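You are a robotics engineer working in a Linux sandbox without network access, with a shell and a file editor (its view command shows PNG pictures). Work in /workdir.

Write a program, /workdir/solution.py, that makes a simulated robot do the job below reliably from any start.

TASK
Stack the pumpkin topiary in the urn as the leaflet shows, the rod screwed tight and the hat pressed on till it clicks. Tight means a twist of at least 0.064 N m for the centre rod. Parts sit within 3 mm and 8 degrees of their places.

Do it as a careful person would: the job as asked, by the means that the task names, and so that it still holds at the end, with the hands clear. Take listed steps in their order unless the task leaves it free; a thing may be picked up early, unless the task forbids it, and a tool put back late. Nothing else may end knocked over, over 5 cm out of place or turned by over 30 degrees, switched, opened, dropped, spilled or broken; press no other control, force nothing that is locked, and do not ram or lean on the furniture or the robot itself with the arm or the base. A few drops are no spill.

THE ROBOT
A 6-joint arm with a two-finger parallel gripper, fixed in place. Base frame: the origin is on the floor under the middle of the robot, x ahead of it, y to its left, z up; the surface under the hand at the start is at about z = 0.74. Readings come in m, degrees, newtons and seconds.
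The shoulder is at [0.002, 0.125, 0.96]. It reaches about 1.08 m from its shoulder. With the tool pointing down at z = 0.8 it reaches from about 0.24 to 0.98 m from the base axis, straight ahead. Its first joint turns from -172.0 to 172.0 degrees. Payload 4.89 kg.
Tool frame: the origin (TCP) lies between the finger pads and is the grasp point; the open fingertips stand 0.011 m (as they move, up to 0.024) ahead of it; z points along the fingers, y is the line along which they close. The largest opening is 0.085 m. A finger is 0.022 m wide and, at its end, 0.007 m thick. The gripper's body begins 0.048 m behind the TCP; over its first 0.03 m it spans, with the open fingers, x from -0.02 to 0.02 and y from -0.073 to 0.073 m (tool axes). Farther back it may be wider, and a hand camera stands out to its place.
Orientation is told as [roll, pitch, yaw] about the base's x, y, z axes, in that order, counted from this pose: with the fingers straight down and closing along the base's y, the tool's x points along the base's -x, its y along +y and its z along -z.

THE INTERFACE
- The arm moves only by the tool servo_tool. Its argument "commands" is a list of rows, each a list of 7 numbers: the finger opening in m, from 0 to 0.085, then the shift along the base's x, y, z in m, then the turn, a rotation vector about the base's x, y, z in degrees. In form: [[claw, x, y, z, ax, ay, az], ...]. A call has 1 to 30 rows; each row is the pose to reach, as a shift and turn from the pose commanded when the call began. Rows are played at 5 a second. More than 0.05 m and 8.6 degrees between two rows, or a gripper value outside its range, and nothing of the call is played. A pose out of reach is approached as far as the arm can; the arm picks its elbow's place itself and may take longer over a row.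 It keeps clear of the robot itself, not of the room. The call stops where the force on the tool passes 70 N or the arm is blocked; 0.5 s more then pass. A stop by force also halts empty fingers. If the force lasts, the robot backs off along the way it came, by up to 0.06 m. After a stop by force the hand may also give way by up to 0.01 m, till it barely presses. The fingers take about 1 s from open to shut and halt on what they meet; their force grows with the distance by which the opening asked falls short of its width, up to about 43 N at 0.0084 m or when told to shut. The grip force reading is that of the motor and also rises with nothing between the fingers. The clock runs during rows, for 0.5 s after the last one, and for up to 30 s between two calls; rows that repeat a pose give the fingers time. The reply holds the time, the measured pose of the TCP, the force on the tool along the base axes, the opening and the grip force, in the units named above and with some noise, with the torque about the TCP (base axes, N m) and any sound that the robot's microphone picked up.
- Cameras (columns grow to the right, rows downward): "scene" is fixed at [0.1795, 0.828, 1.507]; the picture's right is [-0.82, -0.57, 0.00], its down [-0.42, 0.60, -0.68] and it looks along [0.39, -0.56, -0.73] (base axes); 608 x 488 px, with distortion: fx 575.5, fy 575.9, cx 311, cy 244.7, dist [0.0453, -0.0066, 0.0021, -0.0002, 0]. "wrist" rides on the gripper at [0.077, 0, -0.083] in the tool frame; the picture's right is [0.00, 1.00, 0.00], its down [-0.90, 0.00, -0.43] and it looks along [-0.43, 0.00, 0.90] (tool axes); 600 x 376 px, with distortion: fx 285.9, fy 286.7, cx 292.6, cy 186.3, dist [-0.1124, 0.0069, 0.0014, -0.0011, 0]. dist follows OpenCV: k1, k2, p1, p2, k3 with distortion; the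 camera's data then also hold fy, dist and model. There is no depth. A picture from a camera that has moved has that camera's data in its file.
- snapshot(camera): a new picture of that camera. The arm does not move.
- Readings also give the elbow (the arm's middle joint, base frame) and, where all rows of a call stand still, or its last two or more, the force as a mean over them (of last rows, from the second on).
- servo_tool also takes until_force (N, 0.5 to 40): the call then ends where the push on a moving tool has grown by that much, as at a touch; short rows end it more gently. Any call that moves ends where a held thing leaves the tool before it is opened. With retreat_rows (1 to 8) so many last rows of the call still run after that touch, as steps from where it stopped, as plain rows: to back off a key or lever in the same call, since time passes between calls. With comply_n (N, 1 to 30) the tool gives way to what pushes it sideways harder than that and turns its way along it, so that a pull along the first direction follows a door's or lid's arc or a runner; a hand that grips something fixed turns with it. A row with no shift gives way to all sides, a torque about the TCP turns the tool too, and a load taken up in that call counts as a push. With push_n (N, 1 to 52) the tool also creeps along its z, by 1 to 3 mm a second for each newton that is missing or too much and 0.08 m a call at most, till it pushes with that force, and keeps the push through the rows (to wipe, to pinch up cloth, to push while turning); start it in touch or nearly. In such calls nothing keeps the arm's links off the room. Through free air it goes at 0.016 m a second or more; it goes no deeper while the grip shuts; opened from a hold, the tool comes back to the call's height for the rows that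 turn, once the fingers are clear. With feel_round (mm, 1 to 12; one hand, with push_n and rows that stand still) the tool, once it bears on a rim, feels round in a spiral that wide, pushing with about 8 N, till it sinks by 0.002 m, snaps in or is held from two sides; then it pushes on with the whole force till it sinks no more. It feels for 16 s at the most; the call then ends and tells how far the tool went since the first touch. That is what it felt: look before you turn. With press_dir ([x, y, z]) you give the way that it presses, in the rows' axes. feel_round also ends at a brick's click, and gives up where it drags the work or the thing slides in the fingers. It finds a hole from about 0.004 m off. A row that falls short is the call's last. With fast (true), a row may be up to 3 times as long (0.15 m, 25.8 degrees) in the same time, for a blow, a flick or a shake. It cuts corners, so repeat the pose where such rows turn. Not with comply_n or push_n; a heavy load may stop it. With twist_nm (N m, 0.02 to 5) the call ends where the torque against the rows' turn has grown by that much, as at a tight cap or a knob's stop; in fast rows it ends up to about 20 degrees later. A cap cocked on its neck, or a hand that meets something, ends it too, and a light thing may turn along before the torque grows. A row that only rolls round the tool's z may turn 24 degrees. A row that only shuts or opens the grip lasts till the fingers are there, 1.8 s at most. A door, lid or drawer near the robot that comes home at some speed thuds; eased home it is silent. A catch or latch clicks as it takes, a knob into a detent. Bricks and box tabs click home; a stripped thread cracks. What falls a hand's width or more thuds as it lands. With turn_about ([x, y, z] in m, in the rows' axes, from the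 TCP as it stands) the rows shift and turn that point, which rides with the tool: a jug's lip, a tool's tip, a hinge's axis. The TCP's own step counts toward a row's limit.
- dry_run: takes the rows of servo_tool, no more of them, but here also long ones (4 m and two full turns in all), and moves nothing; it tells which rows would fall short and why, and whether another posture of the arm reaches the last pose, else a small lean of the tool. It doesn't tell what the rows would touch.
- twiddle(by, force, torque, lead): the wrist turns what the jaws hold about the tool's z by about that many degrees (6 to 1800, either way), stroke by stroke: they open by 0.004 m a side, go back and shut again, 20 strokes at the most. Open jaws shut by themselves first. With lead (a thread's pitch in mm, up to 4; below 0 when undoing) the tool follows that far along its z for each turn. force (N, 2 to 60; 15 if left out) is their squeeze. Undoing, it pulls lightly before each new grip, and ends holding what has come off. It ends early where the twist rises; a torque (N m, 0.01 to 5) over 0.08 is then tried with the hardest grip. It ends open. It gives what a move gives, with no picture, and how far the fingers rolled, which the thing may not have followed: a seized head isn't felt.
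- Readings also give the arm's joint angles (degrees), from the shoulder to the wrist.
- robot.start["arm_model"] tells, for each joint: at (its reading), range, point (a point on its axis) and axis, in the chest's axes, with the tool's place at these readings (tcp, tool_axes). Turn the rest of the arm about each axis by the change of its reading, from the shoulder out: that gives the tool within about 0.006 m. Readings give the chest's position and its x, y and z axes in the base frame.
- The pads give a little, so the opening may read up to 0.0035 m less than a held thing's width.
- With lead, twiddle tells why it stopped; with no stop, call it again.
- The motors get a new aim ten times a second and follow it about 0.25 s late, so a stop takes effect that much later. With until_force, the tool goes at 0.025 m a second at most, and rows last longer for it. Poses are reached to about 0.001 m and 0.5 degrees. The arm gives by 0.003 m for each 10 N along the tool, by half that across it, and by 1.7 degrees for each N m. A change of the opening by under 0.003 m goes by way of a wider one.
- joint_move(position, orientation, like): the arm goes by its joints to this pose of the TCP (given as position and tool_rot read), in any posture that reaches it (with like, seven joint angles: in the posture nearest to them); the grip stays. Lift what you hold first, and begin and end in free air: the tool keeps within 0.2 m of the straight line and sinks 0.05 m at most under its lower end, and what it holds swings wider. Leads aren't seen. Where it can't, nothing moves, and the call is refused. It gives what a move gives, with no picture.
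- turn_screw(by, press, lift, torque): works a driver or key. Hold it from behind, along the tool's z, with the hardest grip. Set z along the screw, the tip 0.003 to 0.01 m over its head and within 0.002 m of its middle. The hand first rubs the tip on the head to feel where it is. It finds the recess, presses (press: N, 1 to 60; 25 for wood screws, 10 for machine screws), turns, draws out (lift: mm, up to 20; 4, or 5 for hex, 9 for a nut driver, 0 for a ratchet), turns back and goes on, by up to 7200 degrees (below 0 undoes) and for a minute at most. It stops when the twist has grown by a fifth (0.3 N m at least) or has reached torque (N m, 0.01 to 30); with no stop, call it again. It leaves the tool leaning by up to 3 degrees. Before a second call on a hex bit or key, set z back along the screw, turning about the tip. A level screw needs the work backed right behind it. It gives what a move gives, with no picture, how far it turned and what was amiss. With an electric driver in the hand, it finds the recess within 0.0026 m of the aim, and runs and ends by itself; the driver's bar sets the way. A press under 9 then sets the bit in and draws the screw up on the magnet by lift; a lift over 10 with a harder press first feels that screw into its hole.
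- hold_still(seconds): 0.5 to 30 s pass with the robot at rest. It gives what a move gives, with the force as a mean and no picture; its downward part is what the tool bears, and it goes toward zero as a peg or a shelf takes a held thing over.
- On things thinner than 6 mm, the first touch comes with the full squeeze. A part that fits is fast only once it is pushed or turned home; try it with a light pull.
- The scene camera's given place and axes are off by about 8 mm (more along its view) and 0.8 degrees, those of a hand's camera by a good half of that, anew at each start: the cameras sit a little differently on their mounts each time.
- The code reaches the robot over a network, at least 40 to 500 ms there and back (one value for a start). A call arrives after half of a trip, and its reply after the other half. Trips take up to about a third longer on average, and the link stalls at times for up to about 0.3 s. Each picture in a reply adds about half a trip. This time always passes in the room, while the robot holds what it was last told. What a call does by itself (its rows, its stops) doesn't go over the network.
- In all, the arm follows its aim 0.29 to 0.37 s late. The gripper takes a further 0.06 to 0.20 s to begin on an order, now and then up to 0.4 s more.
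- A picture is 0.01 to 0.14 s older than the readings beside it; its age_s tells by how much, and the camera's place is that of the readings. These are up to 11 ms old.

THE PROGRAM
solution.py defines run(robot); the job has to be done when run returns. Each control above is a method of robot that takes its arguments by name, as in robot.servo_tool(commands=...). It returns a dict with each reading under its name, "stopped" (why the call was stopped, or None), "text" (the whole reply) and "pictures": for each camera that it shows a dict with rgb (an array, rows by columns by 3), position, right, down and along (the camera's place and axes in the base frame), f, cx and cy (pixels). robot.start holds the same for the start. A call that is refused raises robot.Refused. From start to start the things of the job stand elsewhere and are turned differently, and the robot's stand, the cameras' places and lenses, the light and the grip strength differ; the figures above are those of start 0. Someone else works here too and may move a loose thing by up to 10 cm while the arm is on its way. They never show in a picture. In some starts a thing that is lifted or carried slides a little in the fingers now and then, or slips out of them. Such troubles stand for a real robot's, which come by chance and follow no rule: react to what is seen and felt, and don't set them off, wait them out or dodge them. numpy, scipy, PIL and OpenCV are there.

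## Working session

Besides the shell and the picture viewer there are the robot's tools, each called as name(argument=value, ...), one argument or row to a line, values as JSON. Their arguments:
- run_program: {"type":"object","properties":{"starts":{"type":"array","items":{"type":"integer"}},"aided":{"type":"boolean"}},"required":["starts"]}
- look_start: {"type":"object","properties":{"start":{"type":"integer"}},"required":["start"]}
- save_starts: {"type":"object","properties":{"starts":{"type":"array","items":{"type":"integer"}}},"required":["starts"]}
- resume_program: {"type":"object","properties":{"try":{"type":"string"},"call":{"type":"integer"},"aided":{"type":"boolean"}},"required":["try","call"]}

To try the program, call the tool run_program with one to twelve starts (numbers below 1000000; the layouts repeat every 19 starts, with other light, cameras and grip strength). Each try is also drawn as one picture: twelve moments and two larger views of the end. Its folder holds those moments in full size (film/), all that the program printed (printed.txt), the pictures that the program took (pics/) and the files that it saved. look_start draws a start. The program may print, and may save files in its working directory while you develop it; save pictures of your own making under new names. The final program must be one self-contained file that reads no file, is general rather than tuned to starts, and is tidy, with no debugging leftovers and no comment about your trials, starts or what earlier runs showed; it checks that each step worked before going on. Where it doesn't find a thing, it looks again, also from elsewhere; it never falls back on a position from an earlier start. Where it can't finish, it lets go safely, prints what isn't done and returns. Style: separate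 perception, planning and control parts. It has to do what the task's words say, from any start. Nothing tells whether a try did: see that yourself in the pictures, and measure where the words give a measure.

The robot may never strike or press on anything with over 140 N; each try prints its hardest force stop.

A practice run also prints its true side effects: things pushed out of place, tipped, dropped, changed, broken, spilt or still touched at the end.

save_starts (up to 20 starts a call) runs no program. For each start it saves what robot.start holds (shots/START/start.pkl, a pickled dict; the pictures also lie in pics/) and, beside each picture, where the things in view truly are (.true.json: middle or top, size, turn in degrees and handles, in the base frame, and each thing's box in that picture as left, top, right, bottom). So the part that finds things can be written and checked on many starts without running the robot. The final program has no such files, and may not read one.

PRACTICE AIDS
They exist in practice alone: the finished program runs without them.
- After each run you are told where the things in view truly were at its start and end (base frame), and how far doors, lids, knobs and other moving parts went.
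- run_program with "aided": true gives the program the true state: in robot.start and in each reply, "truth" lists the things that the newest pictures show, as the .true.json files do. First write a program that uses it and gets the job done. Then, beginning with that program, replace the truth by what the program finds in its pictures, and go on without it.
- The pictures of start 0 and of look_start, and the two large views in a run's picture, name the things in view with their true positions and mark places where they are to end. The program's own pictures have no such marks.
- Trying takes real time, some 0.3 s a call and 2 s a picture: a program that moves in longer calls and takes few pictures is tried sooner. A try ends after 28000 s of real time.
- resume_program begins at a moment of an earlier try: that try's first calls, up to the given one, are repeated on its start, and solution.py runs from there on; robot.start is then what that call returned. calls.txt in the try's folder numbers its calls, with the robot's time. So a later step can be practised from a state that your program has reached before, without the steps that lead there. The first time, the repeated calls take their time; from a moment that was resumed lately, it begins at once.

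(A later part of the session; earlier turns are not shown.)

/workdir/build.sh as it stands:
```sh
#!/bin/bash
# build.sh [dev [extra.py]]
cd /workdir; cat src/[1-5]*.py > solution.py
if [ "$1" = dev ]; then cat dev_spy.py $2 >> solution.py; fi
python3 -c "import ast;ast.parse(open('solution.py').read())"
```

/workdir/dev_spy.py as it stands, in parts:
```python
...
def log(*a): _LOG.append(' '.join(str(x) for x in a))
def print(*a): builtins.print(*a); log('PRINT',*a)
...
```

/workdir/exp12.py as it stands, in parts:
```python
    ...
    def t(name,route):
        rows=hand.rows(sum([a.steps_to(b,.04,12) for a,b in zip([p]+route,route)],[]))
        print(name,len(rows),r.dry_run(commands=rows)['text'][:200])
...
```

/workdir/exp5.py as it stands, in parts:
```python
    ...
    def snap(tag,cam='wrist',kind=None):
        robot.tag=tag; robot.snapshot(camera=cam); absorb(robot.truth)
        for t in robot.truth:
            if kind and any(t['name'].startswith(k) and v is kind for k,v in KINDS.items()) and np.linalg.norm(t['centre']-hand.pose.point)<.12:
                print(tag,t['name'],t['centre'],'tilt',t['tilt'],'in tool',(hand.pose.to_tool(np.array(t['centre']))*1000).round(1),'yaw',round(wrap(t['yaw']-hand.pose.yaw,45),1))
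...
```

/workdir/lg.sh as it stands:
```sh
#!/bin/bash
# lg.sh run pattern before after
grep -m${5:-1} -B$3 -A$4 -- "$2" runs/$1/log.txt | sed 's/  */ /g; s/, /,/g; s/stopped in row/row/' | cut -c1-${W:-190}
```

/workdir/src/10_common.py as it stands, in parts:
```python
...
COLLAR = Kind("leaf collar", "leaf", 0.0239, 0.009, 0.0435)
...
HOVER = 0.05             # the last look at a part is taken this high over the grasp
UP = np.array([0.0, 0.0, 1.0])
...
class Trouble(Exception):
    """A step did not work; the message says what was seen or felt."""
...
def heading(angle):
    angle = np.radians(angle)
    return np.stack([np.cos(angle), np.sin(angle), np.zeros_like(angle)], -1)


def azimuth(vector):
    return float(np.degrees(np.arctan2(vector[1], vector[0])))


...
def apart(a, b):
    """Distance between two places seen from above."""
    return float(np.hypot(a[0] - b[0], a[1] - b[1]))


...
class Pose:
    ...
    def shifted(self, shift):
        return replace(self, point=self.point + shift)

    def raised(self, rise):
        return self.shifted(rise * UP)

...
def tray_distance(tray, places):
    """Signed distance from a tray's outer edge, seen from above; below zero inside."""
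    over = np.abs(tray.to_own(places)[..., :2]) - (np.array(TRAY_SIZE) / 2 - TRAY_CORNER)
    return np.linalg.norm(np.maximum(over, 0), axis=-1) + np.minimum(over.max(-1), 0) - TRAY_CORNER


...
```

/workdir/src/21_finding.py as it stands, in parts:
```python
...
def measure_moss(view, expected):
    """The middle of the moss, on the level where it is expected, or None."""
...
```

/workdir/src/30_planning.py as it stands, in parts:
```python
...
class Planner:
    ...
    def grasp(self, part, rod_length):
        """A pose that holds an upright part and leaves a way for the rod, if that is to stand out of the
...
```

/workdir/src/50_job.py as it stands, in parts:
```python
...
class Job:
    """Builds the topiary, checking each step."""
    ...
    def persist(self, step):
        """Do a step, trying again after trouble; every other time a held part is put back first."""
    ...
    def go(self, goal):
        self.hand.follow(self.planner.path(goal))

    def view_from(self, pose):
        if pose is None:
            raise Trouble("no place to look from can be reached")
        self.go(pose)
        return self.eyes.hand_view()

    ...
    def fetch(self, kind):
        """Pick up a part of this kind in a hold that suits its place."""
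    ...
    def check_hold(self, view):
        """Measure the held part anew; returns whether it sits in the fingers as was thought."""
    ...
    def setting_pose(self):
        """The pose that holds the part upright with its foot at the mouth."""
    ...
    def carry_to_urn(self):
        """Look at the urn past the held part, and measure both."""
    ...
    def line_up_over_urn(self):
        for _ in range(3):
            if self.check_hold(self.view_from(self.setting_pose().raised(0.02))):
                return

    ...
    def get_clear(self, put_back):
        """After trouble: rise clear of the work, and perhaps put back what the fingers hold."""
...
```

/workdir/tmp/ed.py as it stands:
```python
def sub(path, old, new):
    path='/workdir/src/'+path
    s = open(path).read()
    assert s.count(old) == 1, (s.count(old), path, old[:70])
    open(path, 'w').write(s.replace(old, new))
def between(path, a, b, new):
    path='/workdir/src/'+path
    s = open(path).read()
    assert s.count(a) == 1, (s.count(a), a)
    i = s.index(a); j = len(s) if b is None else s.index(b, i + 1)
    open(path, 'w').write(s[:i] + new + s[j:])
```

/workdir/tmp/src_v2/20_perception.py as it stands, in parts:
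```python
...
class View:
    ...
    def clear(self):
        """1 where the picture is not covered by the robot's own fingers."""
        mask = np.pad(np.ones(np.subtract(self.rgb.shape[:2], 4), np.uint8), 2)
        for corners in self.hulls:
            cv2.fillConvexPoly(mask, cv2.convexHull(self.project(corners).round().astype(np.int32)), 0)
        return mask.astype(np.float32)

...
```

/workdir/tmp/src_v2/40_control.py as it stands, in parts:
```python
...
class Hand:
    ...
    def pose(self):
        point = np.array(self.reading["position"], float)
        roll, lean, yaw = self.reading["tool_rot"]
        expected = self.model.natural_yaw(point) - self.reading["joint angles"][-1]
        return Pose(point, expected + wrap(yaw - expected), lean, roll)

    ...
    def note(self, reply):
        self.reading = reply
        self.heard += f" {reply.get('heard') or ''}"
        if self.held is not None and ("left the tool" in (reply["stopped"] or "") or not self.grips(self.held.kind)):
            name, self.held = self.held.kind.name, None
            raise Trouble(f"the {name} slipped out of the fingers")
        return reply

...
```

```bash
cd /workdir; cat > tmp/e24.py <<'EOF'
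exec(open('/workdir/tmp/ed.py').read())
between('50_job.py','    def line_up_over_urn(self):','    def feel_for_foot',
'''    def line_up_over_urn(self):
        for _ in range(3):
            view = self.view_from(self.setting_pose().raised(0.02))
            moss = measure_moss(view, self.scene.moss)
            if moss is not None and apart(moss, self.scene.moss) > 0.004:
                raise Trouble("the urn is no longer where it was")
            if self.check_hold(view):
                return

''')
EOF
python3 tmp/e24.py; ./build.sh dev
```

```text
(no output)
```

run_program(
  starts=[41,39,116,134,149,153,129,111,121,47,48,49],
  aided=true,
)

```text
start 41: the program ran to its end; ended at 528 s after 296 calls; force stops 0; side effects: none; picture: runs/031_start41/film.png
truly, at the start (base frame, m): granite urn middle [0.308, -0.552, 0.781], turned -119.0 degrees; large bored pumpkin middle [0.125, -0.824, 0.76], turned -125.0 degrees; leaf collar middle [0.328, -0.812, 0.744], turned 176.0 degrees; medium bored pumpkin middle [0.108, -0.435, 0.757], turned -63.0 degrees; leaf collar middle [0.285, -0.667, 0.744], turned 91.0 degrees; small bored pumpkin middle [0.25, -0.809, 0.755], turned 68.0 degrees; centre rod middle [0.456, -0.729, 0.814], turned 173.0 degrees; witch hat middle [0.477, -0.63, 0.772], turned -151.0 degrees; purple t-shirt middle [-0.105, -0.832, 0.776], its own corners (two of the hem, then the upper outer ends) [[-0.025, -0.832, 0.742], [-0.098, -0.843, 0.742], [-0.152, -0.74, 0.741], [-0.05, -0.915, 0.741]], the middle of its top edge [-0.187, -0.819, 0.745], 19% lying open; pumpkin tray middle [0.12, -0.68, 0.746], turned 180.0 degrees
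truly, at the end (base frame, m): granite urn middle [0.308, -0.552, 0.781], turned -119.0 degrees; large bored pumpkin middle [0.309, -0.552, 0.83], turned -117.0 degrees; leaf collar middle [0.309, -0.552, 0.898], turned -162.0 degrees; medium bored pumpkin middle [0.308, -0.551, 0.876], turned -72.0 degrees; leaf collar middle [0.308, -0.552, 0.854], turned 109.0 degrees; witch hat middle [0.308, -0.552, 0.962], turned -150.0 degrees
Done: the rod is tight, all parts are stacked on it, and the hat has clicked.

start 39: the program ran to its end; ended at 532 s after 333 calls; force stops 0; side effects: none; picture: runs/031_start39/film.png
truly, at the start (base frame, m): granite urn middle [0.249, -0.553, 0.781], turned -60.0 degrees; large bored pumpkin middle [0.122, -0.604, 0.764], turned -82.0 degrees; leaf collar middle [0.315, -0.724, 0.744], turned 64.0 degrees; medium bored pumpkin middle [-0.076, -0.597, 0.757], turned -6.0 degrees; leaf collar middle [0.434, -0.661, 0.748], turned 47.0 degrees; small bored pumpkin middle [0.132, -0.722, 0.759], turned 113.0 degrees; centre rod middle [0.415, -0.735, 0.814], turned -180.0 degrees; witch hat middle [0.222, -0.786, 0.768], turned -56.0 degrees
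truly, at the end (base frame, m): granite urn middle [0.249, -0.553, 0.781], turned -60.0 degrees; large bored pumpkin middle [0.248, -0.553, 0.83], turned -62.0 degrees; leaf collar middle [0.25, -0.553, 0.854], turned 73.0 degrees; medium bored pumpkin middle [0.249, -0.552, 0.876], turned -17.0 degrees; leaf collar middle [0.248, -0.553, 0.898], turned 28.0 degrees; small bored pumpkin middle [0.249, -0.553, 0.918], turned 118.0 degrees; witch hat middle [0.249, -0.553, 0.962], turned -56.0 degrees
Trying again: the orange pumpkin found nothing to sit on.
Trying again: the orange pumpkin does not sit in the fingers as it should.
Done: the rod is tight, all parts are stacked on it, and the hat has clicked.

start 116: the program ran to its end; ended at 563 s after 679 calls; force stops 0; side effects: none; picture: runs/031_start116/film.png
truly, at the start (base frame, m): granite urn middle [0.221, -0.591, 0.781], turned 179.0 degrees; large bored pumpkin middle [0.01, -0.422, 0.76], turned -150.0 degrees; leaf collar middle [0.508, -0.541, 0.744], turned -100.0 degrees; medium bored pumpkin middle [0.154, -0.755, 0.757], turned 117.0 degrees; leaf collar middle [0.268, -0.736, 0.744], turned 67.0 degrees; small bored pumpkin middle [-0.121, -0.51, 0.755], turned 46.0 degrees; centre rod middle [0.365, -0.685, 0.814], turned -180.0 degrees; witch hat middle [0.397, -0.609, 0.772], turned 33.0 degrees; purple t-shirt middle [-0.205, -0.782, 0.776], its own corners (two of the hem, then the upper outer ends) [[-0.125, -0.782, 0.742], [-0.198, -0.793, 0.742], [-0.252, -0.69, 0.741], [-0.15, -0.865, 0.741]], the middle of its top edge [-0.287, -0.769, 0.745], 19% lying open
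truly, at the end (base frame, m): granite urn middle [0.221, -0.591, 0.781], turned 179.0 degrees; large bored pumpkin middle [0.221, -0.592, 0.83], turned -138.0 degrees; leaf collar middle [0.221, -0.591, 0.898], turned -92.0 degrees; medium bored pumpkin middle [0.221, -0.592, 0.876], turned 132.0 degrees; leaf collar middle [0.22, -0.592, 0.854], turned 87.0 degrees; small bored pumpkin middle [0.22, -0.591, 0.918], turned 43.0 degrees; witch hat middle [0.221, -0.591, 0.962], turned 33.0 degrees; trimming tray middle [0.4, -0.63, 0.752], turned -180.0 degrees
Done: the rod is tight, all parts are stacked on it, and the hat has clicked.

start 134: the program ran to its end; ended at 521 s after 308 calls; force stops 0; side effects: none; picture: runs/031_start134/film.png
truly, at the start (base frame, m): granite urn middle [0.249, -0.553, 0.781], turned -60.0 degrees; large bored pumpkin middle [0.122, -0.604, 0.764], turned -82.0 degrees; leaf collar middle [0.315, -0.724, 0.744], turned 64.0 degrees; medium bored pumpkin middle [-0.076, -0.597, 0.757], turned -6.0 degrees; leaf collar middle [0.434, -0.661, 0.748], turned 47.0 degrees; small bored pumpkin middle [0.132, -0.722, 0.759], turned 113.0 degrees; centre rod middle [0.415, -0.735, 0.814], turned -180.0 degrees; witch hat middle [0.222, -0.786, 0.768], turned -56.0 degrees; purple t-shirt middle [-0.155, -0.832, 0.776], its own corners (two of the hem, then the upper outer ends) [[-0.075, -0.832, 0.742], [-0.148, -0.843, 0.742], [-0.202, -0.74, 0.741], [-0.1, -0.915, 0.741]], the middle of its top edge [-0.237, -0.819, 0.745], 19% lying open; pumpkin tray middle [0.07, -0.68, 0.746], turned -180.0 degrees
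truly, at the end (base frame, m): granite urn middle [0.249, -0.553, 0.781], turned -60.0 degrees; large bored pumpkin middle [0.248, -0.552, 0.83], turned -108.0 degrees; leaf collar middle [0.249, -0.553, 0.854], turned 73.0 degrees; medium bored pumpkin middle [0.248, -0.553, 0.876], turned -17.0 degrees; leaf collar middle [0.249, -0.553, 0.898], turned 28.0 degrees; small bored pumpkin middle [0.249, -0.553, 0.918], turned 118.0 degrees; witch hat middle [0.249, -0.553, 0.962], turned -56.0 degrees
Trying again: the white pumpkin is no longer where it was.
Done: the rod is tight, all parts are stacked on it, and the hat has clicked.

start 149: the program ran to its end; ended at 573 s after 294 calls; force stops 0; side effects: none; picture: runs/031_start149/film.png
truly, at the start (base frame, m): granite urn middle [0.315, -0.605, 0.781], turned 101.0 degrees; large bored pumpkin middle [0.352, -0.766, 0.76], turned -117.0 degrees; leaf collar middle [0.489, -0.831, 0.744], turned -54.0 degrees; medium bored pumpkin middle [0.058, -0.516, 0.757], turned -179.0 degrees; leaf collar middle [0.504, -0.549, 0.744], turned -39.0 degrees; small bored pumpkin middle [0.251, -0.789, 0.755], turned -103.0 degrees; centre rod middle [0.465, -0.735, 0.814], turned -180.0 degrees; witch hat middle [0.629, -0.67, 0.768], turned -86.0 degrees; purple t-shirt middle [-0.105, -0.832, 0.776], its own corners (two of the hem, then the upper outer ends) [[-0.025, -0.832, 0.742], [-0.098, -0.843, 0.742], [-0.152, -0.74, 0.741], [-0.05, -0.915, 0.741]], the middle of its top edge [-0.187, -0.819, 0.745], 19% lying open; pumpkin tray middle [0.114, -0.69, 0.746], turned 175.0 degrees
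truly, at the end (base frame, m): granite urn middle [0.315, -0.605, 0.781], turned 101.0 degrees; large bored pumpkin middle [0.315, -0.606, 0.83], turned -125.0 degrees; leaf collar middle [0.316, -0.605, 0.898], turned -35.0 degrees; medium bored pumpkin middle [0.316, -0.605, 0.876], turned -170.0 degrees; leaf collar middle [0.315, -0.605, 0.854], turned -35.0 degrees; small bored pumpkin middle [0.315, -0.605, 0.918], turned -125.0 degrees; witch hat middle [0.315, -0.605, 0.962], turned -86.0 degrees
Trying again: the fingers shut to 0 mm, which does not suit the leaf collar.
Done: the rod is tight, all parts are stacked on it, and the hat has clicked.

start 153: the program ran to its end; ended at 520 s after 285 calls; force stops 0; side effects: none; picture: runs/031_start153/film.png
truly, at the start (base frame, m): granite urn middle [0.249, -0.553, 0.781], turned -60.0 degrees; large bored pumpkin middle [0.122, -0.604, 0.764], turned -82.0 degrees; leaf collar middle [0.315, -0.724, 0.744], turned 64.0 degrees; medium bored pumpkin middle [-0.076, -0.597, 0.757], turned -6.0 degrees; leaf collar middle [0.434, -0.661, 0.748], turned 47.0 degrees; small bored pumpkin middle [0.132, -0.722, 0.759], turned 113.0 degrees; centre rod middle [0.415, -0.735, 0.814], turned -180.0 degrees; witch hat middle [0.222, -0.786, 0.768], turned -56.0 degrees; purple t-shirt middle [-0.155, -0.832, 0.776], its own corners (two of the hem, then the upper outer ends) [[-0.075, -0.832, 0.742], [-0.148, -0.843, 0.742], [-0.202, -0.74, 0.741], [-0.1, -0.915, 0.741]], the middle of its top edge [-0.237, -0.819, 0.745], 19% lying open; pumpkin tray middle [0.07, -0.68, 0.746], turned -180.0 degrees; topiary leaflet middle [0.217, -0.951, 0.873], turned -178.0 degrees
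truly, at the end (base frame, m): granite urn middle [0.249, -0.553, 0.781], turned -60.0 degrees; large bored pumpkin middle [0.248, -0.553, 0.83], turned -62.0 degrees; leaf collar middle [0.249, -0.552, 0.854], turned 73.0 degrees; medium bored pumpkin middle [0.249, -0.552, 0.876], turned -17.0 degrees; leaf collar middle [0.249, -0.553, 0.898], turned 28.0 degrees; small bored pumpkin middle [0.249, -0.552, 0.918], turned 118.0 degrees; witch hat middle [0.249, -0.553, 0.962], turned -56.0 degrees
Done: the rod is tight, all parts are stacked on it, and the hat has clicked.

start 129: the program ran to its end; ended at 528 s after 295 calls; force stops 0; side effects: none; picture: runs/031_start129/film.png
truly, at the start (base frame, m): granite urn middle [0.582, 0.342, 0.781], turned -169.0 degrees; large bored pumpkin middle [0.463, 0.281, 0.76], turned -68.0 degrees; leaf collar middle [0.46, 0.705, 0.744], turned 28.0 degrees; medium bored pumpkin middle [0.643, 0.143, 0.761], turned 76.0 degrees; leaf collar middle [0.461, 0.383, 0.744], turned -115.0 degrees; small bored pumpkin middle [0.692, 0.394, 0.755], turned 101.0 degrees; centre rod middle [0.637, 0.51, 0.814], turned -86.0 degrees; witch hat middle [0.517, 0.577, 0.772], turned -119.0 degrees; trimming tray middle [0.58, 0.541, 0.752], turned -86.0 degrees; pumpkin tray middle [0.577, 0.141, 0.746], turned -93.0 degrees
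truly, at the end (base frame, m): granite urn middle [0.582, 0.342, 0.781], turned -169.0 degrees; large bored pumpkin middle [0.581, 0.343, 0.83], turned -81.0 degrees; leaf collar middle [0.581, 0.341, 0.898], turned 9.0 degrees; medium bored pumpkin middle [0.582, 0.342, 0.876], turned 99.0 degrees; leaf collar middle [0.582, 0.343, 0.854], turned -126.0 degrees; small bored pumpkin middle [0.581, 0.342, 0.918], turned 98.0 degrees; witch hat middle [0.582, 0.342, 0.962], turned -120.0 degrees; pumpkin tray middle [0.577, 0.141, 0.746], turned -93.0 degrees
Done: the rod is tight, all parts are stacked on it, and the hat has clicked.

start 111: the program ran to its end; ended at 524 s after 294 calls; force stops 0; side effects: none; picture: runs/031_start111/film.png
truly, at the start (base frame, m): granite urn middle [0.315, -0.605, 0.781], turned 101.0 degrees; large bored pumpkin middle [0.352, -0.766, 0.76], turned -117.0 degrees; leaf collar middle [0.489, -0.831, 0.744], turned -54.0 degrees; medium bored pumpkin middle [0.058, -0.516, 0.757], turned -179.0 degrees; leaf collar middle [0.504, -0.549, 0.744], turned -39.0 degrees; small bored pumpkin middle [0.251, -0.789, 0.755], turned -103.0 degrees; centre rod middle [0.465, -0.735, 0.814], turned -180.0 degrees; witch hat middle [0.629, -0.67, 0.768], turned -86.0 degrees; pumpkin tray middle [0.114, -0.69, 0.746], turned 175.0 degrees; purple t-shirt middle [-0.105, -0.832, 0.776], its own corners (two of the hem, then the upper outer ends) [[-0.025, -0.832, 0.742], [-0.098, -0.843, 0.742], [-0.152, -0.74, 0.741], [-0.05, -0.915, 0.741]], the middle of its top edge [-0.187, -0.819, 0.745], 19% lying open
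truly, at the end (base frame, m): granite urn middle [0.315, -0.605, 0.781], turned 101.0 degrees; large bored pumpkin middle [0.315, -0.605, 0.83], turned -125.0 degrees; leaf collar middle [0.315, -0.605, 0.898], turned -35.0 degrees; medium bored pumpkin middle [0.315, -0.606, 0.876], turned -171.0 degrees; leaf collar middle [0.315, -0.606, 0.854], turned -36.0 degrees; small bored pumpkin middle [0.315, -0.605, 0.918], turned -80.0 degrees; witch hat middle [0.315, -0.605, 0.962], turned -86.0 degrees
Done: the rod is tight, all parts are stacked on it, and the hat has clicked.

start 121: the program ran to its end; ended at 501 s after 279 calls; force stops 0; side effects: none; picture: runs/031_start121/film.png
truly, at the start (base frame, m): granite urn middle [0.687, 0.415, 0.781], turned -169.0 degrees; large bored pumpkin middle [0.679, 0.228, 0.765], turned -13.0 degrees; leaf collar middle [0.545, 0.482, 0.744], turned 18.0 degrees; medium bored pumpkin middle [0.402, 0.379, 0.757], turned 157.0 degrees; leaf collar middle [0.472, 0.754, 0.744], turned 79.0 degrees; small bored pumpkin middle [0.517, 0.327, 0.755], turned 51.0 degrees; centre rod middle [0.635, 0.565, 0.814], turned -90.0 degrees; witch hat middle [0.635, 0.632, 0.772], turned 132.0 degrees
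truly, at the end (base frame, m): granite urn middle [0.687, 0.415, 0.781], turned -169.0 degrees; large bored pumpkin middle [0.688, 0.415, 0.83], turned 14.0 degrees; leaf collar middle [0.687, 0.415, 0.854], turned 58.0 degrees; medium bored pumpkin middle [0.686, 0.415, 0.876], turned 149.0 degrees; leaf collar middle [0.687, 0.415, 0.898], turned 58.0 degrees; small bored pumpkin middle [0.688, 0.415, 0.918], turned 59.0 degrees; witch hat middle [0.687, 0.415, 0.962], turned 132.0 degrees; pumpkin tray middle [0.596, 0.205, 0.746], turned -99.0 degrees
Done: the rod is tight, all parts are stacked on it, and the hat has clicked.

start 47: the program ran to its end; ended at 603 s after 307 calls; force stops 0; side effects: none; picture: runs/031_start47/film.png
truly, at the start (base frame, m): granite urn middle [0.38, -0.617, 0.781], turned 176.0 degrees; large bored pumpkin middle [0.286, -0.45, 0.76], turned -131.0 degrees; leaf collar middle [0.381, -0.466, 0.744], turned -87.0 degrees; medium bored pumpkin middle [0.326, -0.763, 0.757], turned 69.0 degrees; leaf collar middle [0.567, -0.632, 0.748], turned -109.0 degrees; small bored pumpkin middle [0.149, -0.501, 0.755], turned 169.0 degrees; centre rod middle [0.521, -0.68, 0.814], turned 179.0 degrees; witch hat middle [0.467, -0.775, 0.768], turned 110.0 degrees; pumpkin tray middle [0.165, -0.646, 0.746], turned 174.0 degrees; purple t-shirt middle [-0.055, -0.782, 0.776], its own corners (two of the hem, then the upper outer ends) [[0.025, -0.782, 0.742], [-0.048, -0.793, 0.742], [-0.102, -0.69, 0.741], [0.0, -0.865, 0.741]], the middle of its top edge [-0.137, -0.769, 0.745], 19% lying open
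truly, at the end (base frame, m): granite urn middle [0.38, -0.616, 0.781], turned 176.0 degrees; large bored pumpkin middle [0.38, -0.617, 0.83], turned 173.0 degrees; leaf collar middle [0.379, -0.617, 0.898], turned -97.0 degrees; medium bored pumpkin middle [0.379, -0.616, 0.876], turned 84.0 degrees; leaf collar middle [0.38, -0.617, 0.854], turned -97.0 degrees; small bored pumpkin middle [0.38, -0.616, 0.918], turned 173.0 degrees; witch hat middle [0.38, -0.616, 0.962], turned 110.0 degrees
Trying again: the fingers shut to 0 mm, which does not suit the leaf collar.
Done: the rod is tight, all parts are stacked on it, and the hat has clicked.

start 48: the program ran to its end; ended at 486 s after 293 calls; force stops 0; side effects: none; picture: runs/031_start48/film.png
truly, at the start (base frame, m): granite urn middle [0.561, 0.272, 0.781], turned -149.0 degrees; large bored pumpkin middle [0.713, 0.157, 0.76], turned -95.0 degrees; leaf collar middle [0.544, 0.411, 0.748], turned -112.0 degrees; medium bored pumpkin middle [0.559, 0.076, 0.761], turned -38.0 degrees; leaf collar middle [0.702, 0.314, 0.744], turned -88.0 degrees; small bored pumpkin middle [0.412, 0.247, 0.755], turned -31.0 degrees; centre rod middle [0.635, 0.415, 0.814], turned -90.0 degrees; witch hat middle [0.478, 0.598, 0.768], turned -3.0 degrees; pumpkin tray middle [0.58, 0.07, 0.746], turned -90.0 degrees; topiary leaflet middle [0.863, 0.237, 0.873], turned -90.0 degrees
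truly, at the end (base frame, m): granite urn middle [0.561, 0.273, 0.781], turned -149.0 degrees; large bored pumpkin middle [0.561, 0.273, 0.83], turned -106.0 degrees; leaf collar middle [0.561, 0.272, 0.854], turned -106.0 degrees; medium bored pumpkin middle [0.561, 0.273, 0.876], turned -61.0 degrees; leaf collar middle [0.561, 0.272, 0.898], turned -105.0 degrees; witch hat middle [0.561, 0.273, 0.962], turned -3.0 degrees; pumpkin tray middle [0.58, 0.07, 0.746], turned -90.0 degrees
Done: the rod is tight, all parts are stacked on it, and the hat has clicked.

start 49: the program ran to its end; ended at 523 s after 275 calls; force stops 0; side effects: none; picture: runs/031_start49/film.png
truly, at the start (base frame, m): granite urn middle [0.269, -0.675, 0.781], turned 94.0 degrees; large bored pumpkin middle [0.276, -0.791, 0.76], turned -132.0 degrees; leaf collar middle [0.39, -0.502, 0.744], turned -91.0 degrees; medium bored pumpkin middle [0.089, -0.73, 0.761], turned 47.0 degrees; leaf collar middle [0.6, -0.637, 0.744], turned -70.0 degrees; small bored pumpkin middle [0.105, -0.617, 0.759], turned -11.0 degrees; centre rod middle [0.415, -0.735, 0.814], turned -180.0 degrees; witch hat middle [0.511, -0.819, 0.768], turned 171.0 degrees; pumpkin tray middle [0.065, -0.677, 0.746], turned -174.0 degrees; purple t-shirt middle [-0.155, -0.832, 0.776], its own corners (two of the hem, then the upper outer ends) [[-0.075, -0.832, 0.742], [-0.148, -0.843, 0.742], [-0.202, -0.74, 0.741], [-0.1, -0.915, 0.741]], the middle of its top edge [-0.237, -0.819, 0.745], 19% lying open
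truly, at the end (base frame, m): granite urn middle [0.269, -0.675, 0.781], turned 94.0 degrees; large bored pumpkin middle [0.269, -0.675, 0.83], turned -133.0 degrees; leaf collar middle [0.269, -0.675, 0.854], turned -133.0 degrees; medium bored pumpkin middle [0.268, -0.675, 0.876], turned 47.0 degrees; leaf collar middle [0.269, -0.676, 0.898], turned -88.0 degrees; small bored pumpkin middle [0.269, -0.675, 0.918], turned 3.0 degrees; witch hat middle [0.269, -0.675, 0.962], turned 172.0 degrees
Done: the rod is tight, all parts are stacked on it, and the hat has clicked.
```

```bash
cd /workdir; W=200 ./lg.sh 031_start149 "PRINT Trying" 9 7; echo; W=200 ./lg.sh 031_start47 "PRINT Trying" 9 7; echo;  W=200 ./lg.sh 031_start39 "PRINT Trying" 26 30
```

```text
 . 185 locate.close_views 437.1 [0.4554,-0.8299,0.8349] [0.1,25.7,178.4] F [-1.1,-0.9,-0.2] T [0.01,-0.01,0.04] g 0.085 0.1 dry3 
 # 186 PIC 33 wrist locate.close_views
M update_parts [('leaf c',[0.489,-0.831])] known 3
 . 189 fetch.pick 440.1 [0.486,-0.8327,0.8157] [-0.2,27.0,-166.9] F [-1.3,0.1,0.6] T [0.01,0.0,-0.01] g 0.0601 0.1 dry2 
 # 190 PIC 34 wrist fetch.pick
M confirm leaf collar [ 0.4894 -0.8308 0.7439] tilt 0.0 sup 0.96 vis 1.00 moved [0.2 0.3 0. ] err [ 0.4 0.2 -0.1] truetilt 0 yawerr -0.2
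 . 191 pick.feel_along 443.2 [0.4857,-0.831,0.7753] [-0.2,27.0,-167.0] F [1.1,-0.4,0.3] T [-0.03,-0.01,0.02] g 0.0601 0.1 
 . 192 pick.feel_along 444.9 [0.4862,-0.8318,0.7652] [-0.2,27.0,-167.0] F [-0.8,-0.2,-0.5] T [-0.04,-0.01,0.03] g 0.0601 0.1 
 . 193 take.set_opening 447.5 [0.486,-0.8323,0.7661] [0.0,27.0,-166.9] F [0.04,-0.71,1.36] T [-0.02,-0.01,0.01] g 0.0 15.8 
PRINT Trying again: the fingers shut to 0 mm,which does not suit the leaf collar.
 . 194 get_clear.set_opening 449.4 [0.4858,-0.8321,0.7665] [-0.1,27.1,-166.9] F [-0.34,0.72,3.16] T [0.05,-0.03,0.0] g 0.0114 0.0 
 . 195 get_clear.feel_along 454.7 [0.4867,-0.8322,0.8683] [0.0,27.0,-166.9] F [0.0,0.0,-0.4] T [-0.01,0.02,0.01] g 0.0121 0.0 
 . 199 locate.close_views 457.4 [0.4553,-0.8293,0.8357] [0.0,25.6,178.2] F [0.0,-0.5,0.3] T [-0.01,0.03,0.01] g 0.0853 0.1 dry3 
 # 200 PIC 35 wrist locate.close_views
M update_parts [('leaf c',[0.551,-0.842])] known 3
 . 204 locate.close_views 460.7 [0.5195,-0.8307,0.8362] [0.1,25.3,158.3] F [0.6,-0.1,0.4] T [-0.01,0.01,0.01] g 0.0853 0.1 dry3 
 # 205 PIC 36 wrist locate.close_views

 . 133 locate.close_views 375.2 [0.3515,-0.4823,0.8369] [-0.2,25.5,-154.5] F [-0.2,1.1,0.6] T [0.02,0.03,0.0] g 0.0851 0.1 dry3 
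 # 134 PIC 23 wrist locate.close_views
M update_parts [('leaf c',[0.381,-0.466])] known 5
 . 137 fetch.pick 378.1 [0.3776,-0.4679,0.8148] [0.0,26.9,-154.3] F [-0.1,-0.6,-0.4] T [0.01,-0.04,-0.03] g 0.0587 0.1 dry2 
 # 138 PIC 24 wrist fetch.pick
M confirm leaf collar [ 0.3815 -0.4662 0.7444] tilt 0.0 sup 0.96 vis 1.00 moved [0. 0.1 0. ] err [ 0.5 -0.2 0.4] truetilt 0 yawerr 0.0
 . 139 pick.feel_along 381.2 [0.3782,-0.4677,0.7759] [0.0,26.9,-154.3] F [-0.7,0.6,-0.3] T [0.0,-0.02,-0.02] g 0.0587 0.0 
 . 140 pick.feel_along 383.0 [0.3785,-0.4679,0.7662] [0.0,26.9,-154.3] F [0.8,-0.2,-0.4] T [-0.02,0.0,-0.01] g 0.0587 0.1 
 . 141 take.set_opening 385.3 [0.3784,-0.4678,0.7662] [0.0,26.9,-154.3] F [-0.06,-0.09,0.09] T [-0.03,0.02,-0.01] g 0.0001 32.4 
PRINT Trying again: the fingers shut to 0 mm,which does not suit the leaf collar.
 . 142 get_clear.set_opening 387.6 [0.3784,-0.4679,0.7665] [0.0,26.9,-154.3] F [0.22,-0.15,0.96] T [0.04,0.0,0.01] g 0.012 0.1 
 . 143 get_clear.feel_along 392.8 [0.3785,-0.4676,0.8695] [0.1,26.9,-154.3] F [0.1,-0.1,0.6] T [0.04,-0.01,0.02] g 0.012 0.1 
 . 147 locate.close_views 395.5 [0.3507,-0.481,0.8363] [0.2,25.5,-154.7] F [-0.9,0.7,-0.4] T [-0.02,0.0,0.01] g 0.0848 0.0 dry3 
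 # 148 PIC 25 wrist locate.close_views
M update_parts [('leaf c',[0.369,-0.408])] known 5
 . 152 locate.close_views 400.8 [0.542,-0.6103,0.8414] [0.0,25.6,138.7] F [-0.4,0.6,0.6] T [-0.02,0.02,0.01] g 0.0848 0.0 dry3 
 # 153 PIC 26 wrist locate.close_views

M rod_is_down True
 . 88 tighten_rod 284.1 [0.2503,-0.5543,0.9843] [0.0,0.0,-93.0] F [0.6,-0.3,0.3] T [0.02,0.0,0.01] g 0.0346 0.0 
 . 95 locate.close_views 288.4 [0.0855,-0.6051,0.8545] [0.0,25.7,-179.8] F [-1.0,0.5,-0.2] T [-0.03,-0.02,0.01] g 0.0856 0.1 dry6 
 # 96 PIC 18 wrist locate.close_views
M update_parts [('purple',[0.132,-0.723]),('orange',[0.122,-0.604])] known 6
 . 99 fetch.pick 290.4 [0.1181,-0.6029,0.8234] [-0.1,26.8,176.0] F [-1.3,-0.2,-0.4] T [0.03,0.0,0.0] g 0.0721 0.1 dry2 
 # 100 PIC 19 wrist fetch.pick
M confirm orange pumpkin [ 0.1216 -0.6041 0.7637] tilt 0.0 sup 0.88 vis 1.00 moved [-0.4 -0.2 0. ] err [-0.4 -0.1 -0.3] truetilt 0 yawerr -1.0
 . 101 pick.feel_along 293.1 [0.1166,-0.6043,0.7828] [-0.2,26.8,175.9] F [-0.1,0.4,1.0] T [-0.01,0.01,0.01] g 0.0721 0.0 
 . 102 pick.feel_along 294.6 [0.1168,-0.6035,0.7727] [-0.1,26.8,175.9] F [-0.3,0.1,0.1] T [0.0,-0.02,-0.02] g 0.0721 0.1 
 . 103 take.set_opening 296.5 [0.1169,-0.6042,0.773] [-0.1,26.8,175.9] F [0.05,0.0,0.24] T [0.0,0.0,0.0] g 0.0557 40.5 
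 . 104 fetch.pick 297.8 [0.1169,-0.6037,0.8327] [0.1,26.8,175.9] F [-0.1,0.5,0.8] T [0.01,0.01,-0.01] g 0.0557 40.7 foot 0.8034 
 . 108 carry_to_urn 300.0 [0.1287,-0.5878,0.9866] [-0.1,26.8,-163.6] F [0.9,-0.1,-0.2] T [-0.01,0.01,-0.01] g 0.0557 40.7 foot 0.9573 dry3 
 # 109 PIC 20 wrist carry_to_urn
M moss [ 0.24870123 -0.55310689 0.80973491] [0.1 0.2 0. ] err [-0.3 -0.1 28.7] truetilt 0 yawerr 15.0
M measure_held orange pumpkin [ 0.1335 -0.5865 0.9785] tilt 0.9 sup 0.98 vis 0.79 moved [ 0.3 -0. 1.1] err [-0.5 -0.5 0.5] truetilt 1 yawerr 0.3
 . 112 line_up_over_urn 302.2 [0.2455,-0.5539,0.9936] [-0.1,26.8,-163.6] F [-0.1,-0.4,0.0] T [-0.01,0.02,0.02] g 0.0557 40.4 foot 0.9643 dry2 
 # 113 PIC 21 wrist line_up_over_urn
M moss [ 0.24918314 -0.55308296 0.80973491] [0.5 0.1 0. ] err [ 0.2 -0.1 28.7] truetilt 0 yawerr 15.0
M measure_held orange pumpkin [ 0.2498 -0.5527 0.9848] tilt 1.0 sup 0.92 vis 0.80 moved [-0.2 -0.1 0.5] err [-0.2 -0.7 -0.2] truetilt 1 yawerr 0.5
 . 114 find_mouth.line_up 303.7 [0.2443,-0.555,0.987] [-0.1,26.8,-163.7] F [0.4,-0.7,0.1] T [0.01,-0.03,0.02] g 0.0557 40.5 foot 0.9577 
 . 115 find_mouth.line_up 304.8 [0.2441,-0.555,0.9829] [-0.1,26.8,-163.7] F [0.1,-0.3,-1.6] T [0.0,0.01,0.0] g 0.0557 39.8 foot 0.9536 
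 . 116 find_mouth.line_up 305.8 [0.2443,-0.5539,0.9788] [-0.1,26.8,-163.7] F [1.0,1.1,-0.2] T [-0.02,0.0,0.0] g 0.0557 40.8 foot 0.9495 
 . 117 find_mouth.feel_along 307.7 [0.2443,-0.5548,0.9699] [-0.1,26.8,-163.7] F [-0.7,0.1,1.0] T [0.01,0.0,0.04] g 0.0557 40.7 foot 0.9406 
 . 118 slide_on.feel_along 313.4 [0.2447,-0.5544,0.8468] [-0.1,26.8,-163.6] F [-0.2,-0.5,-0.2] T [0.01,-0.02,-0.02] g 0.0557 39.6 foot 0.8175 
 . 119 slide_on.feel_along 316.1 [0.2434,-0.5546,0.8329] [-0.1,26.8,-163.6] F [0.0,-0.1,1.3] T [0.0,0.0,0.02] g 0.0557 39.8 foot 0.8036 
PRINT Trying again: the orange pumpkin found nothing to sit on.
 . 120 get_clear.feel_along 320.2 [0.2441,-0.554,0.9168] [-0.1,26.8,-163.7] F [0.2,-0.8,-0.9] T [-0.01,0.0,0.02] g 0.0557 39.5 foot 0.8875 
 . 121 get_clear.feel_along 324.3 [0.2436,-0.5554,0.9999] [-0.1,26.8,-163.7] F [0.8,0.2,-0.2] T [0.01,-0.01,0.03] g 0.0557 40.1 foot 0.9706 
 . 125 carry_to_urn 326.3 [0.1311,-0.5882,0.9862] [-0.1,26.8,-164.4] F [0.5,-0.4,0.3] T [0.01,0.0,0.01] g 0.0557 39.1 foot 0.9569 dry3 
 # 126 PIC 22 wrist carry_to_urn
M moss [ 0.24869438 -0.55330092 0.80973491] [ 0. -0.1 0. ] err [-0.3 -0.3 28.7] truetilt 0 yawerr 15.0
M measure_held orange pumpkin [ 0.1317 -0.5884 0.9779] tilt 2.0 sup 0.67 vis 0.80 moved [-3.9 -1.5 1. ] err [-2.3 -1.4 -8.1] truetilt 1 yawerr 0.4
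 . 129 line_up_over_urn 328.8 [0.2463,-0.5521,0.9949] [-1.9,27.1,-164.7] F [-0.1,0.4,-0.9] T [0.03,0.0,-0.03] g 0.0557 39.5 foot 0.9666 dry2 
 # 130 PIC 23 wrist line_up_over_urn
M moss [ 0.24910256 -0.55287521 0.80973491] [0.4 0.4 0. ] err [ 0.1 0.1 28.7] truetilt 0 yawerr 15.0
M measure_held orange pumpkin [ 0.2467 -0.5495 0.9899] tilt 2.5 sup 0.53 vis 0.80 moved [-0.2 2.5 3.3] err [-3.3 1.5 -5.1] truetilt 2 yawerr 2.2
PRINT Trying again: the orange pumpkin does not sit in the fingers as it should.
 . 131 get_clear.feel_along 329.9 [0.2461,-0.5521,0.9993] [-1.9,27.1,-164.7] F [0.1,-1.2,-0.3] T [0.03,-0.02,-0.01] g 0.0557 39.5 foot 0.9710 
 . 134 get_clear.put_down 332.9 [0.1216,-0.6054,0.8216] [-2.2,27.1,174.1] F [-0.6,-0.3,-0.1] T [-0.03,-0.03,0.0] g 0.0557 39.3 foot 0.7933 dry2 
 . 135 put_down.line_up 334.0 [0.1209,-0.6028,0.7966] [-2.2,27.1,174.1] F [0.5,0.1,-0.2] T [-0.01,-0.02,-0.01] g 0.0557 38.8 foot 0.7683 
 . 136 put_down.feel_along 336.6 [0.1206,-0.603,0.7737] [-2.2,27.1,174.1] F [-0.6,-1.0,0.6] T [0.05,0.0,0.0] g 0.0557 39.3 foot 0.7454 row 10: TOUCH 
 . 137 put_down.set_opening 338.3 [0.1197,-0.6028,0.7737] [-2.2,27.1,174.1] F [-0.07,0.22,-0.12] T [0.0,-0.03,0.0] g 0.0725 0.1 
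 . 138 get_clear.put_down 339.6 [0.1199,-0.602,0.8246] [-2.6,27.0,173.9] F [0.5,0.2,-0.1] T [-0.03,0.01,-0.01] g 0.0722 0.0 
 . 144 locate.close_views 341.7 [0.0885,-0.6105,0.8552] [0.0,25.7,-169.2] F [-0.4,0.0,-0.2] T [0.01,0.04,0.0] g 0.0853 0.1 dry5 
 # 145 PIC 24 wrist locate.close_views
M update_parts [('purple',[0.134,-0.721]),('orange',[0.126,-0.603])] known 6
 . 148 fetch.pick 343.8 [0.121,-0.603,0.8236] [0.3,26.8,171.7] F [0.8,0.1,-0.6] T [-0.02,-0.05,-0.04] g 0.0718 0.2 dry2 
 # 149 PIC 25 wrist fetch.pick
M confirm orange pumpkin [ 0.1259 -0.6036 0.7637] tilt 0.0 sup 0.91 vis 1.00 moved [-0.2 -0.3 0. ] err [-0.1 0.4 -0.3] truetilt 0 yawerr -0.7
 . 150 pick.feel_along 346.5 [0.1221,-0.604,0.7815] [0.2,26.8,171.8] F [-0.2,0.6,1.0] T [-0.03,0.01,-0.02] g 0.0718 0.1 
 . 151 pick.feel_along 347.8 [0.1213,-0.6028,0.7733] [0.2,26.8,171.7] F [0.7,-0.5,-0.5] T [0.02,0.01,-0.03] g 0.0718 0.1 
 . 152 take.set_opening 349.7 [0.1213,-0.6026,0.7738] [0.2,26.9,171.7] F [0.26,0.48,1.91] T [0.03,-0.03,0.02] g 0.0568 40.6 
 . 153 fetch.pick 351.0 [0.1223,-0.6018,0.8327] [0.2,26.8,171.7] F [-0.5,-0.5,-0.5] T [0.0,0.01,-0.01] g 0.0568 41.0 foot 0.8026 
 . 157 carry_to_urn 353.2 [0.1243,-0.5654,0.9863] [-0.1,26.8,-173.8] F [0.2,0.9,-0.6] T [-0.02,0.03,-0.02] g 0.0568 41.2 foot 0.9562 dry3 
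 # 158 PIC 26 wrist carry_to_urn
M moss [ 0.24863819 -0.55293948 0.80973491] [-0. 0.3 0. ] err [-0.4 0.1 28.7] truetilt 0 yawerr 15.0
```

```bash
cd /workdir; ls runs/031_start41/film | tail -3; python3 tmp/sum.py 031 | cut -c1-230; python3 - <<'EOF'
import cv2,numpy as np
ims=[cv2.imread(f'runs/031_start{k}/film.png')[600:] for k in (41,48)]
cv2.imwrite('tmp/a.png',np.vstack(ims))
EOF
```

```text
09_395s.png
10_467s.png
11_528s.png
031_start111 pecks [2, 1, 3, 1, 1, 1, 1] minsup {'conf': [0.7, 0.76], 'meas': 0.75} F3.4 dry 3 CPU 20. ['stick#120', 'stick#121', 'stick#160', 'stick#161', 'stick#194', 'stick#195']
031_start116 pecks [3, 1, 2, 1, 1, 1, 1] minsup {'conf': [0.68, 0.87], 'meas': 0.82} F4.3 dry 188 CPU 23. ['stick#134', 'stick#135', 'stick#138', 'stick#139', 'stick#205', 'stick#206', 'stick#239', 'stick#240']
031_start121 pecks [2, 1, 1, 1, 1, 1, 1] minsup {'conf': [0.74, 0.86], 'meas': 0.81} F2.1 dry 3 CPU 21. []
031_start129 pecks [1, 1, 1, 1, 1, 1, 1] minsup {'conf': [0.7, 0.81], 'meas': 0.78} F4.0 dry 3 CPU 21. ['stick#151', 'stick#152', 'stick#215', 'stick#216', 'stick#257', 'stick#258']
031_start134 pecks [1, 1, 1, 1, 1, 1, 1] minsup {'conf': [0.11, 0.57], 'meas': 0.76} F2.7 dry 9 CPU 21. []
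031_start149 pecks [1, 1, 1, 1, 1, 1, 1] minsup {'conf': [0.62, 0.75], 'meas': 0.86} F4.1 dry 3 CPU 22. []
031_start153 pecks [2, 1, 1, 1, 1, 1, 1] minsup {'conf': [0.63, 0.76], 'meas': 0.73} F3.1 dry 5 CPU 20. ['stick#153']
031_start39 pecks [1, 1, 1, 1, 1, 2, 1, 1] minsup {'conf': [0.65, 0.83], 'meas': 0.53} F2.8 dry 6 CPU 23. []
031_start41 pecks [2, 1, 1, 1, 1, 1, 1] minsup {'conf': [0.61, 0.84], 'meas': 0.82} F4.3 dry 13 CPU 21. ['stick#131', 'stick#132', 'stick#258', 'stick#259']
031_start47 pecks [2, 1, 1, 1, 1, 1, 1] minsup {'conf': [0.59, 0.83], 'meas': 0.86} F3.5 dry 3 CPU 21. ['stick#120', 'stick#121', 'stick#123', 'stick#124', 'stick#238', 'stick#239']
031_start48 pecks [1, 1, 1, 2, 1, 1, 1] minsup {'conf': [0.74, 0.85], 'meas': 0.83} F4.0 dry 3 CPU 20. ['stick#116', 'stick#117', 'stick#119', 'stick#120', 'stick#153', 'stick#154', 'stick#156', 'stick#157', 'stick#193', 'stick#19
031_start49 pecks [1, 1, 1, 1, 1, 1, 1] minsup {'conf': [0.64, 0.68], 'meas': 0.78} F4.3 dry 3 CPU 20. []
```

View /workdir/tmp/a.png

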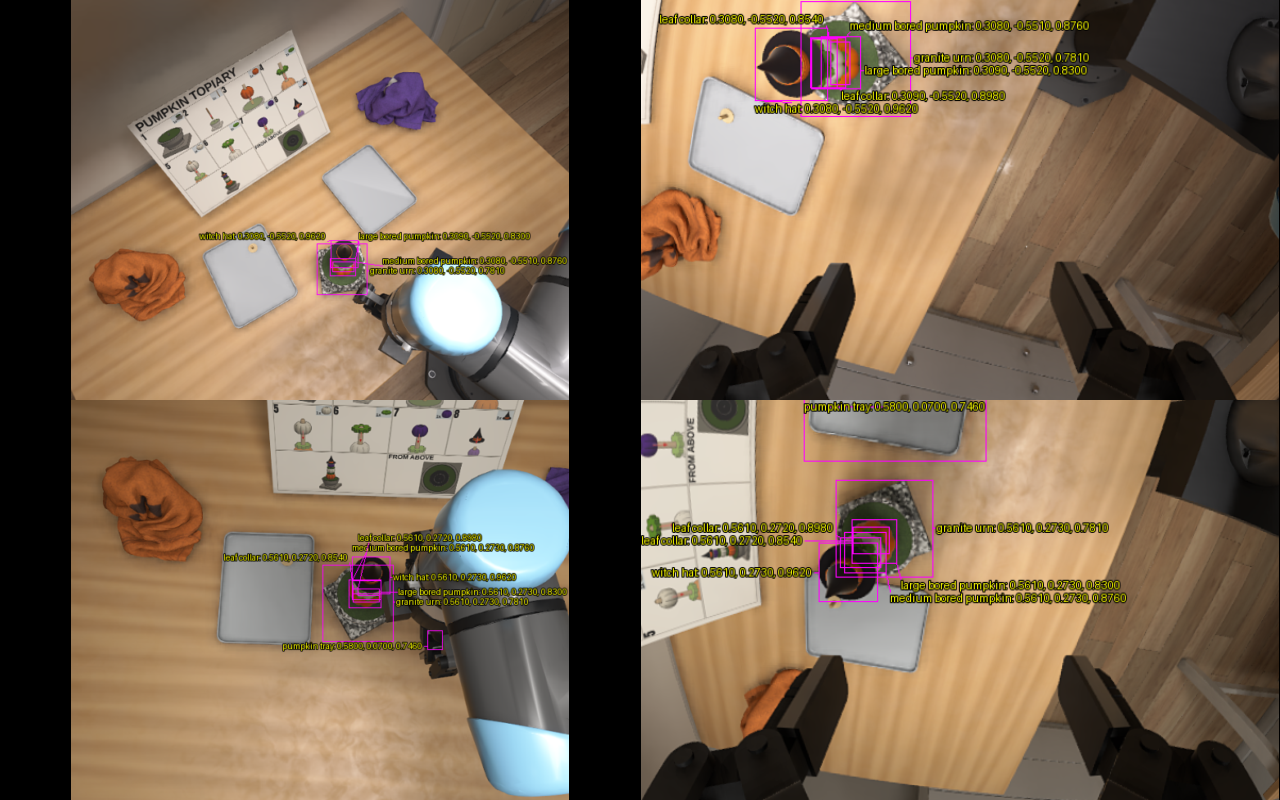

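```bash
cd /workdir; python3 tmp/sum.py 019 | grep -o "stick#" | wc -l;  python3 tmp/sum.py 025_start[0-9] 025_start4[02-6] | grep -o "stick#" | wc -l; sed 's/  */ /g; s/, /,/g; s/stopped in row/row/' runs/031_start48/log.txt | sed -n '/# 109 /,/ \. 123 /p;/ \. 149 /,/ \. 160 /p' | cut -c1-190
```

```text
16
40
 . 149 find_mouth.line_up 340.1 [0.5608,0.2762,0.9801] [-0.3,26.7,96.5] F [-0.3,-0.6,0.6] T [-0.01,-0.01,0.0] g 0.0432 41.6 foot 0.9536 
 . 150 find_mouth.line_up 341.1 [0.5607,0.2765,0.9758] [-0.3,26.7,96.5] F [0.6,0.3,-0.9] T [-0.02,0.02,-0.04] g 0.0432 41.3 foot 0.9493 
 . 151 find_mouth.feel_along 342.9 [0.5611,0.2769,0.9686] [-0.3,26.7,96.5] F [-0.5,-0.9,0.5] T [-0.01,0.01,-0.01] g 0.0432 41.3 foot 0.9421 row 6: TOUCH 
 . 152 slide_on.feel_along 344.2 [0.5615,0.2769,0.9617] [-0.3,26.7,96.5] F [-1.4,-1.2,0.1] T [-0.01,0.04,-0.02] g 0.0432 40.9 foot 0.9352 row 4: TOUCH 
 . 153 give_way.load 345.3 [0.5615,0.2769,0.9618] [-0.2,26.7,96.5] F [-2.13,-0.48,-0.37] T [0.0,0.05,0.0] g 0.0432 40.9 foot 0.9353 
 . 154 slide_on.give_way 346.4 [0.5614,0.2769,0.9618] [-0.3,26.7,96.5] F [-1.3,-0.3,0.2] T [-0.03,0.0,-0.01] g 0.0432 41.3 foot 0.9353 
 . 155 slide_on.feel_along 349.5 [0.5608,0.2773,0.908] [-0.2,26.8,96.5] F [-1.1,-2.4,-0.2] T [-0.07,0.02,-0.02] g 0.0432 41.0 foot 0.8816 row 13: TOUCH 
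 . 156 give_way.load 350.6 [0.5607,0.2774,0.908] [-0.3,26.8,96.5] F [-1.5,-2.9,0.31] T [-0.06,0.04,0.01] g 0.0432 41.3 foot 0.8816 
 . 157 slide_on.give_way 351.6 [0.5606,0.2772,0.908] [-0.3,26.7,96.5] F [-0.6,-0.4,-0.2] T [-0.04,0.01,0.01] g 0.0432 41.0 foot 0.8815 
 . 158 slide_on.feel_along 353.3 [0.5607,0.2763,0.8847] [-0.4,26.7,96.5] F [0.0,0.5,0.7] T [0.0,0.01,0.01] g 0.0432 40.9 foot 0.8582 
 . 159 slide_on.feel_along 355.5 [0.5604,0.2755,0.8763] [-0.3,26.7,96.5] F [-0.2,-0.6,0.6] T [0.03,0.03,0.0] g 0.0432 41.2 foot 0.8498 row 8: TOUCH 
 . 160 let_go_and_rise.set_opening 357.2 [0.5615,0.2758,0.8764] [-0.3,26.7,96.5] F [0.05,-0.05,-0.02] T [0.0,0.0,0.01] g 0.0601 0.0 
```

```bash
cd /workdir; cat > tmp/sl.py <<'EOF'
import re,glob,sys,numpy as np
for f in sorted(sum([glob.glob(f'runs/{p}*/log.txt') for p in sys.argv[1:]],[])):
    out=[]; tag=''
    for l in open(f):
        if ' PIC ' in l: tag=l.split()[-1][:4]
        m=re.match(r'M measure_held (\S+) .*moved \[(.*?)\] err \[(.*?)\] truetilt (\S+)',l)
        if m:
            d=np.array(m[2].split(),float)-np.array(m[3].split(),float)
            if np.linalg.norm(d)>2.5 or float(m[4])>3: out.append(f'{m[1]}@{tag}{d.round(0).astype(int).tolist()}t{m[4]}'.replace(' ',''))
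        if 'slipped' in l: out.append('SLIP')
    if out: print(f[5:-8],*out)
EOF
python3 tmp/sl.py 014 018 019 025 031
```

```text
014_start11 leaf@carr[1,2,-1]t2
014_start14 purple@line[0,0,3]t1
014_start4 centre@line[-2,0,2]t1
014_start9 SLIP leaf@line[0,0,3]t2 purple@line[1,1,2]t1
018_start11 leaf@carr[-2,-2,-3]t2 purple@carr[-2,-3,6]t4
018_start25 centre@carr[0,0,-4]t0 centre@line[0,0,-3]t0
018_start5 leaf@line[2,-2,-3]t3 SLIP
019_start29 witch@carr[-1,-6,-5]t1 witch@line[-1,2,-3]t3
019_start32 leaf@carr[-3,-4,-3]t5
019_start33 white@carr[2,0,2]t1 purple@carr[1,2,2]t0 purple@line[-1,-1,2]t1
025_start40 SLIP
025_start42 leaf@carr[0,0,-5]t3
025_start9 SLIP
031_start134 white@carr[-1,-3,5]t2
031_start39 orange@carr[-2,0,9]t1 orange@line[3,1,8]t2
```

```bash
cd /workdir; cat > exp13.py <<'EOF'

import json
def _run(robot):
    global update_parts
    job=Job(robot); job.persist(job.survey); sc,hand=job.scene,job.hand
    rng=np.random.default_rng(int(abs(hand.pose.point[0])*1e6)); job.rod_above=lambda:0.085
    cs=[p for p in sc.loose if p.kind is COLLAR]; cs.sort(key=lambda p:min([abs(tray_distance(t,p.centre)) for t in sc.trays]))
    other=cs[1].centre; home=cs[0].centre; DUMMY=replace(COLLAR,name='other'); up=update_parts
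    def mask(): sc.loose=[replace(p,kind=DUMMY) if p.kind is COLLAR and apart(p.centre,other)<.015 else p for p in sc.loose]
    def update_parts(scene,*a):
        scene.loose=[replace(p,kind=COLLAR) if p.kind is DUMMY else p for p in scene.loose]
        seen=up(scene,*a); mask(); return [p for p in seen if apart(p.centre,other)>.015]
    mask(); states=[]; snap=robot.snapshot
    def snapshot(**k):
        r=snap(**k)
        if hand.held is None: states.extend((t['centre'],t['tilt']) for t in r['truth'] if 'leaf' in t['name'] and apart(t['centre'],other)>.015)
        return r
    robot.snapshot=snapshot
    def get():
        if hand.held is None: job.fetch(COLLAR)
        job.carry_to_urn(); job.line_up_over_urn()
    for n in range(9):
        states.clear(); log('CYCLE',n)
        try: job.persist(get); ok='ok tilt %s'%[t['tilt'] for t in SPY.truth if 'leaf' in t['name'] and t['centre'][2]>.8]
        except Trouble: ok='FAILED'
        print(n,states[:1],ok)
        if ok=='FAILED' or n==8: break
        start=job.planner.grasp(replace(cs[0],centre=home),0.085)
        if start is None: print('nograsp'); break
        job.go(start.raised(HOVER+.01)); p=hand.pose
        aim=sc.moss-home; d=heading(azimuth(aim)+rng.uniform(-70,70))*.028+.02*UP; k=int(rng.integers(0,3))
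        rows=hand.rows([p.shifted(d*(i+1)) for i in range(k+3)])
        for r in rows[k:]: r[0]=.07
        hand.held=None; hand.opening=.07; hand.note(robot.servo_tool(commands=rows)); job.get_clear(False)
EOF
./build.sh dev exp13.py
```

```text
(no output)
```

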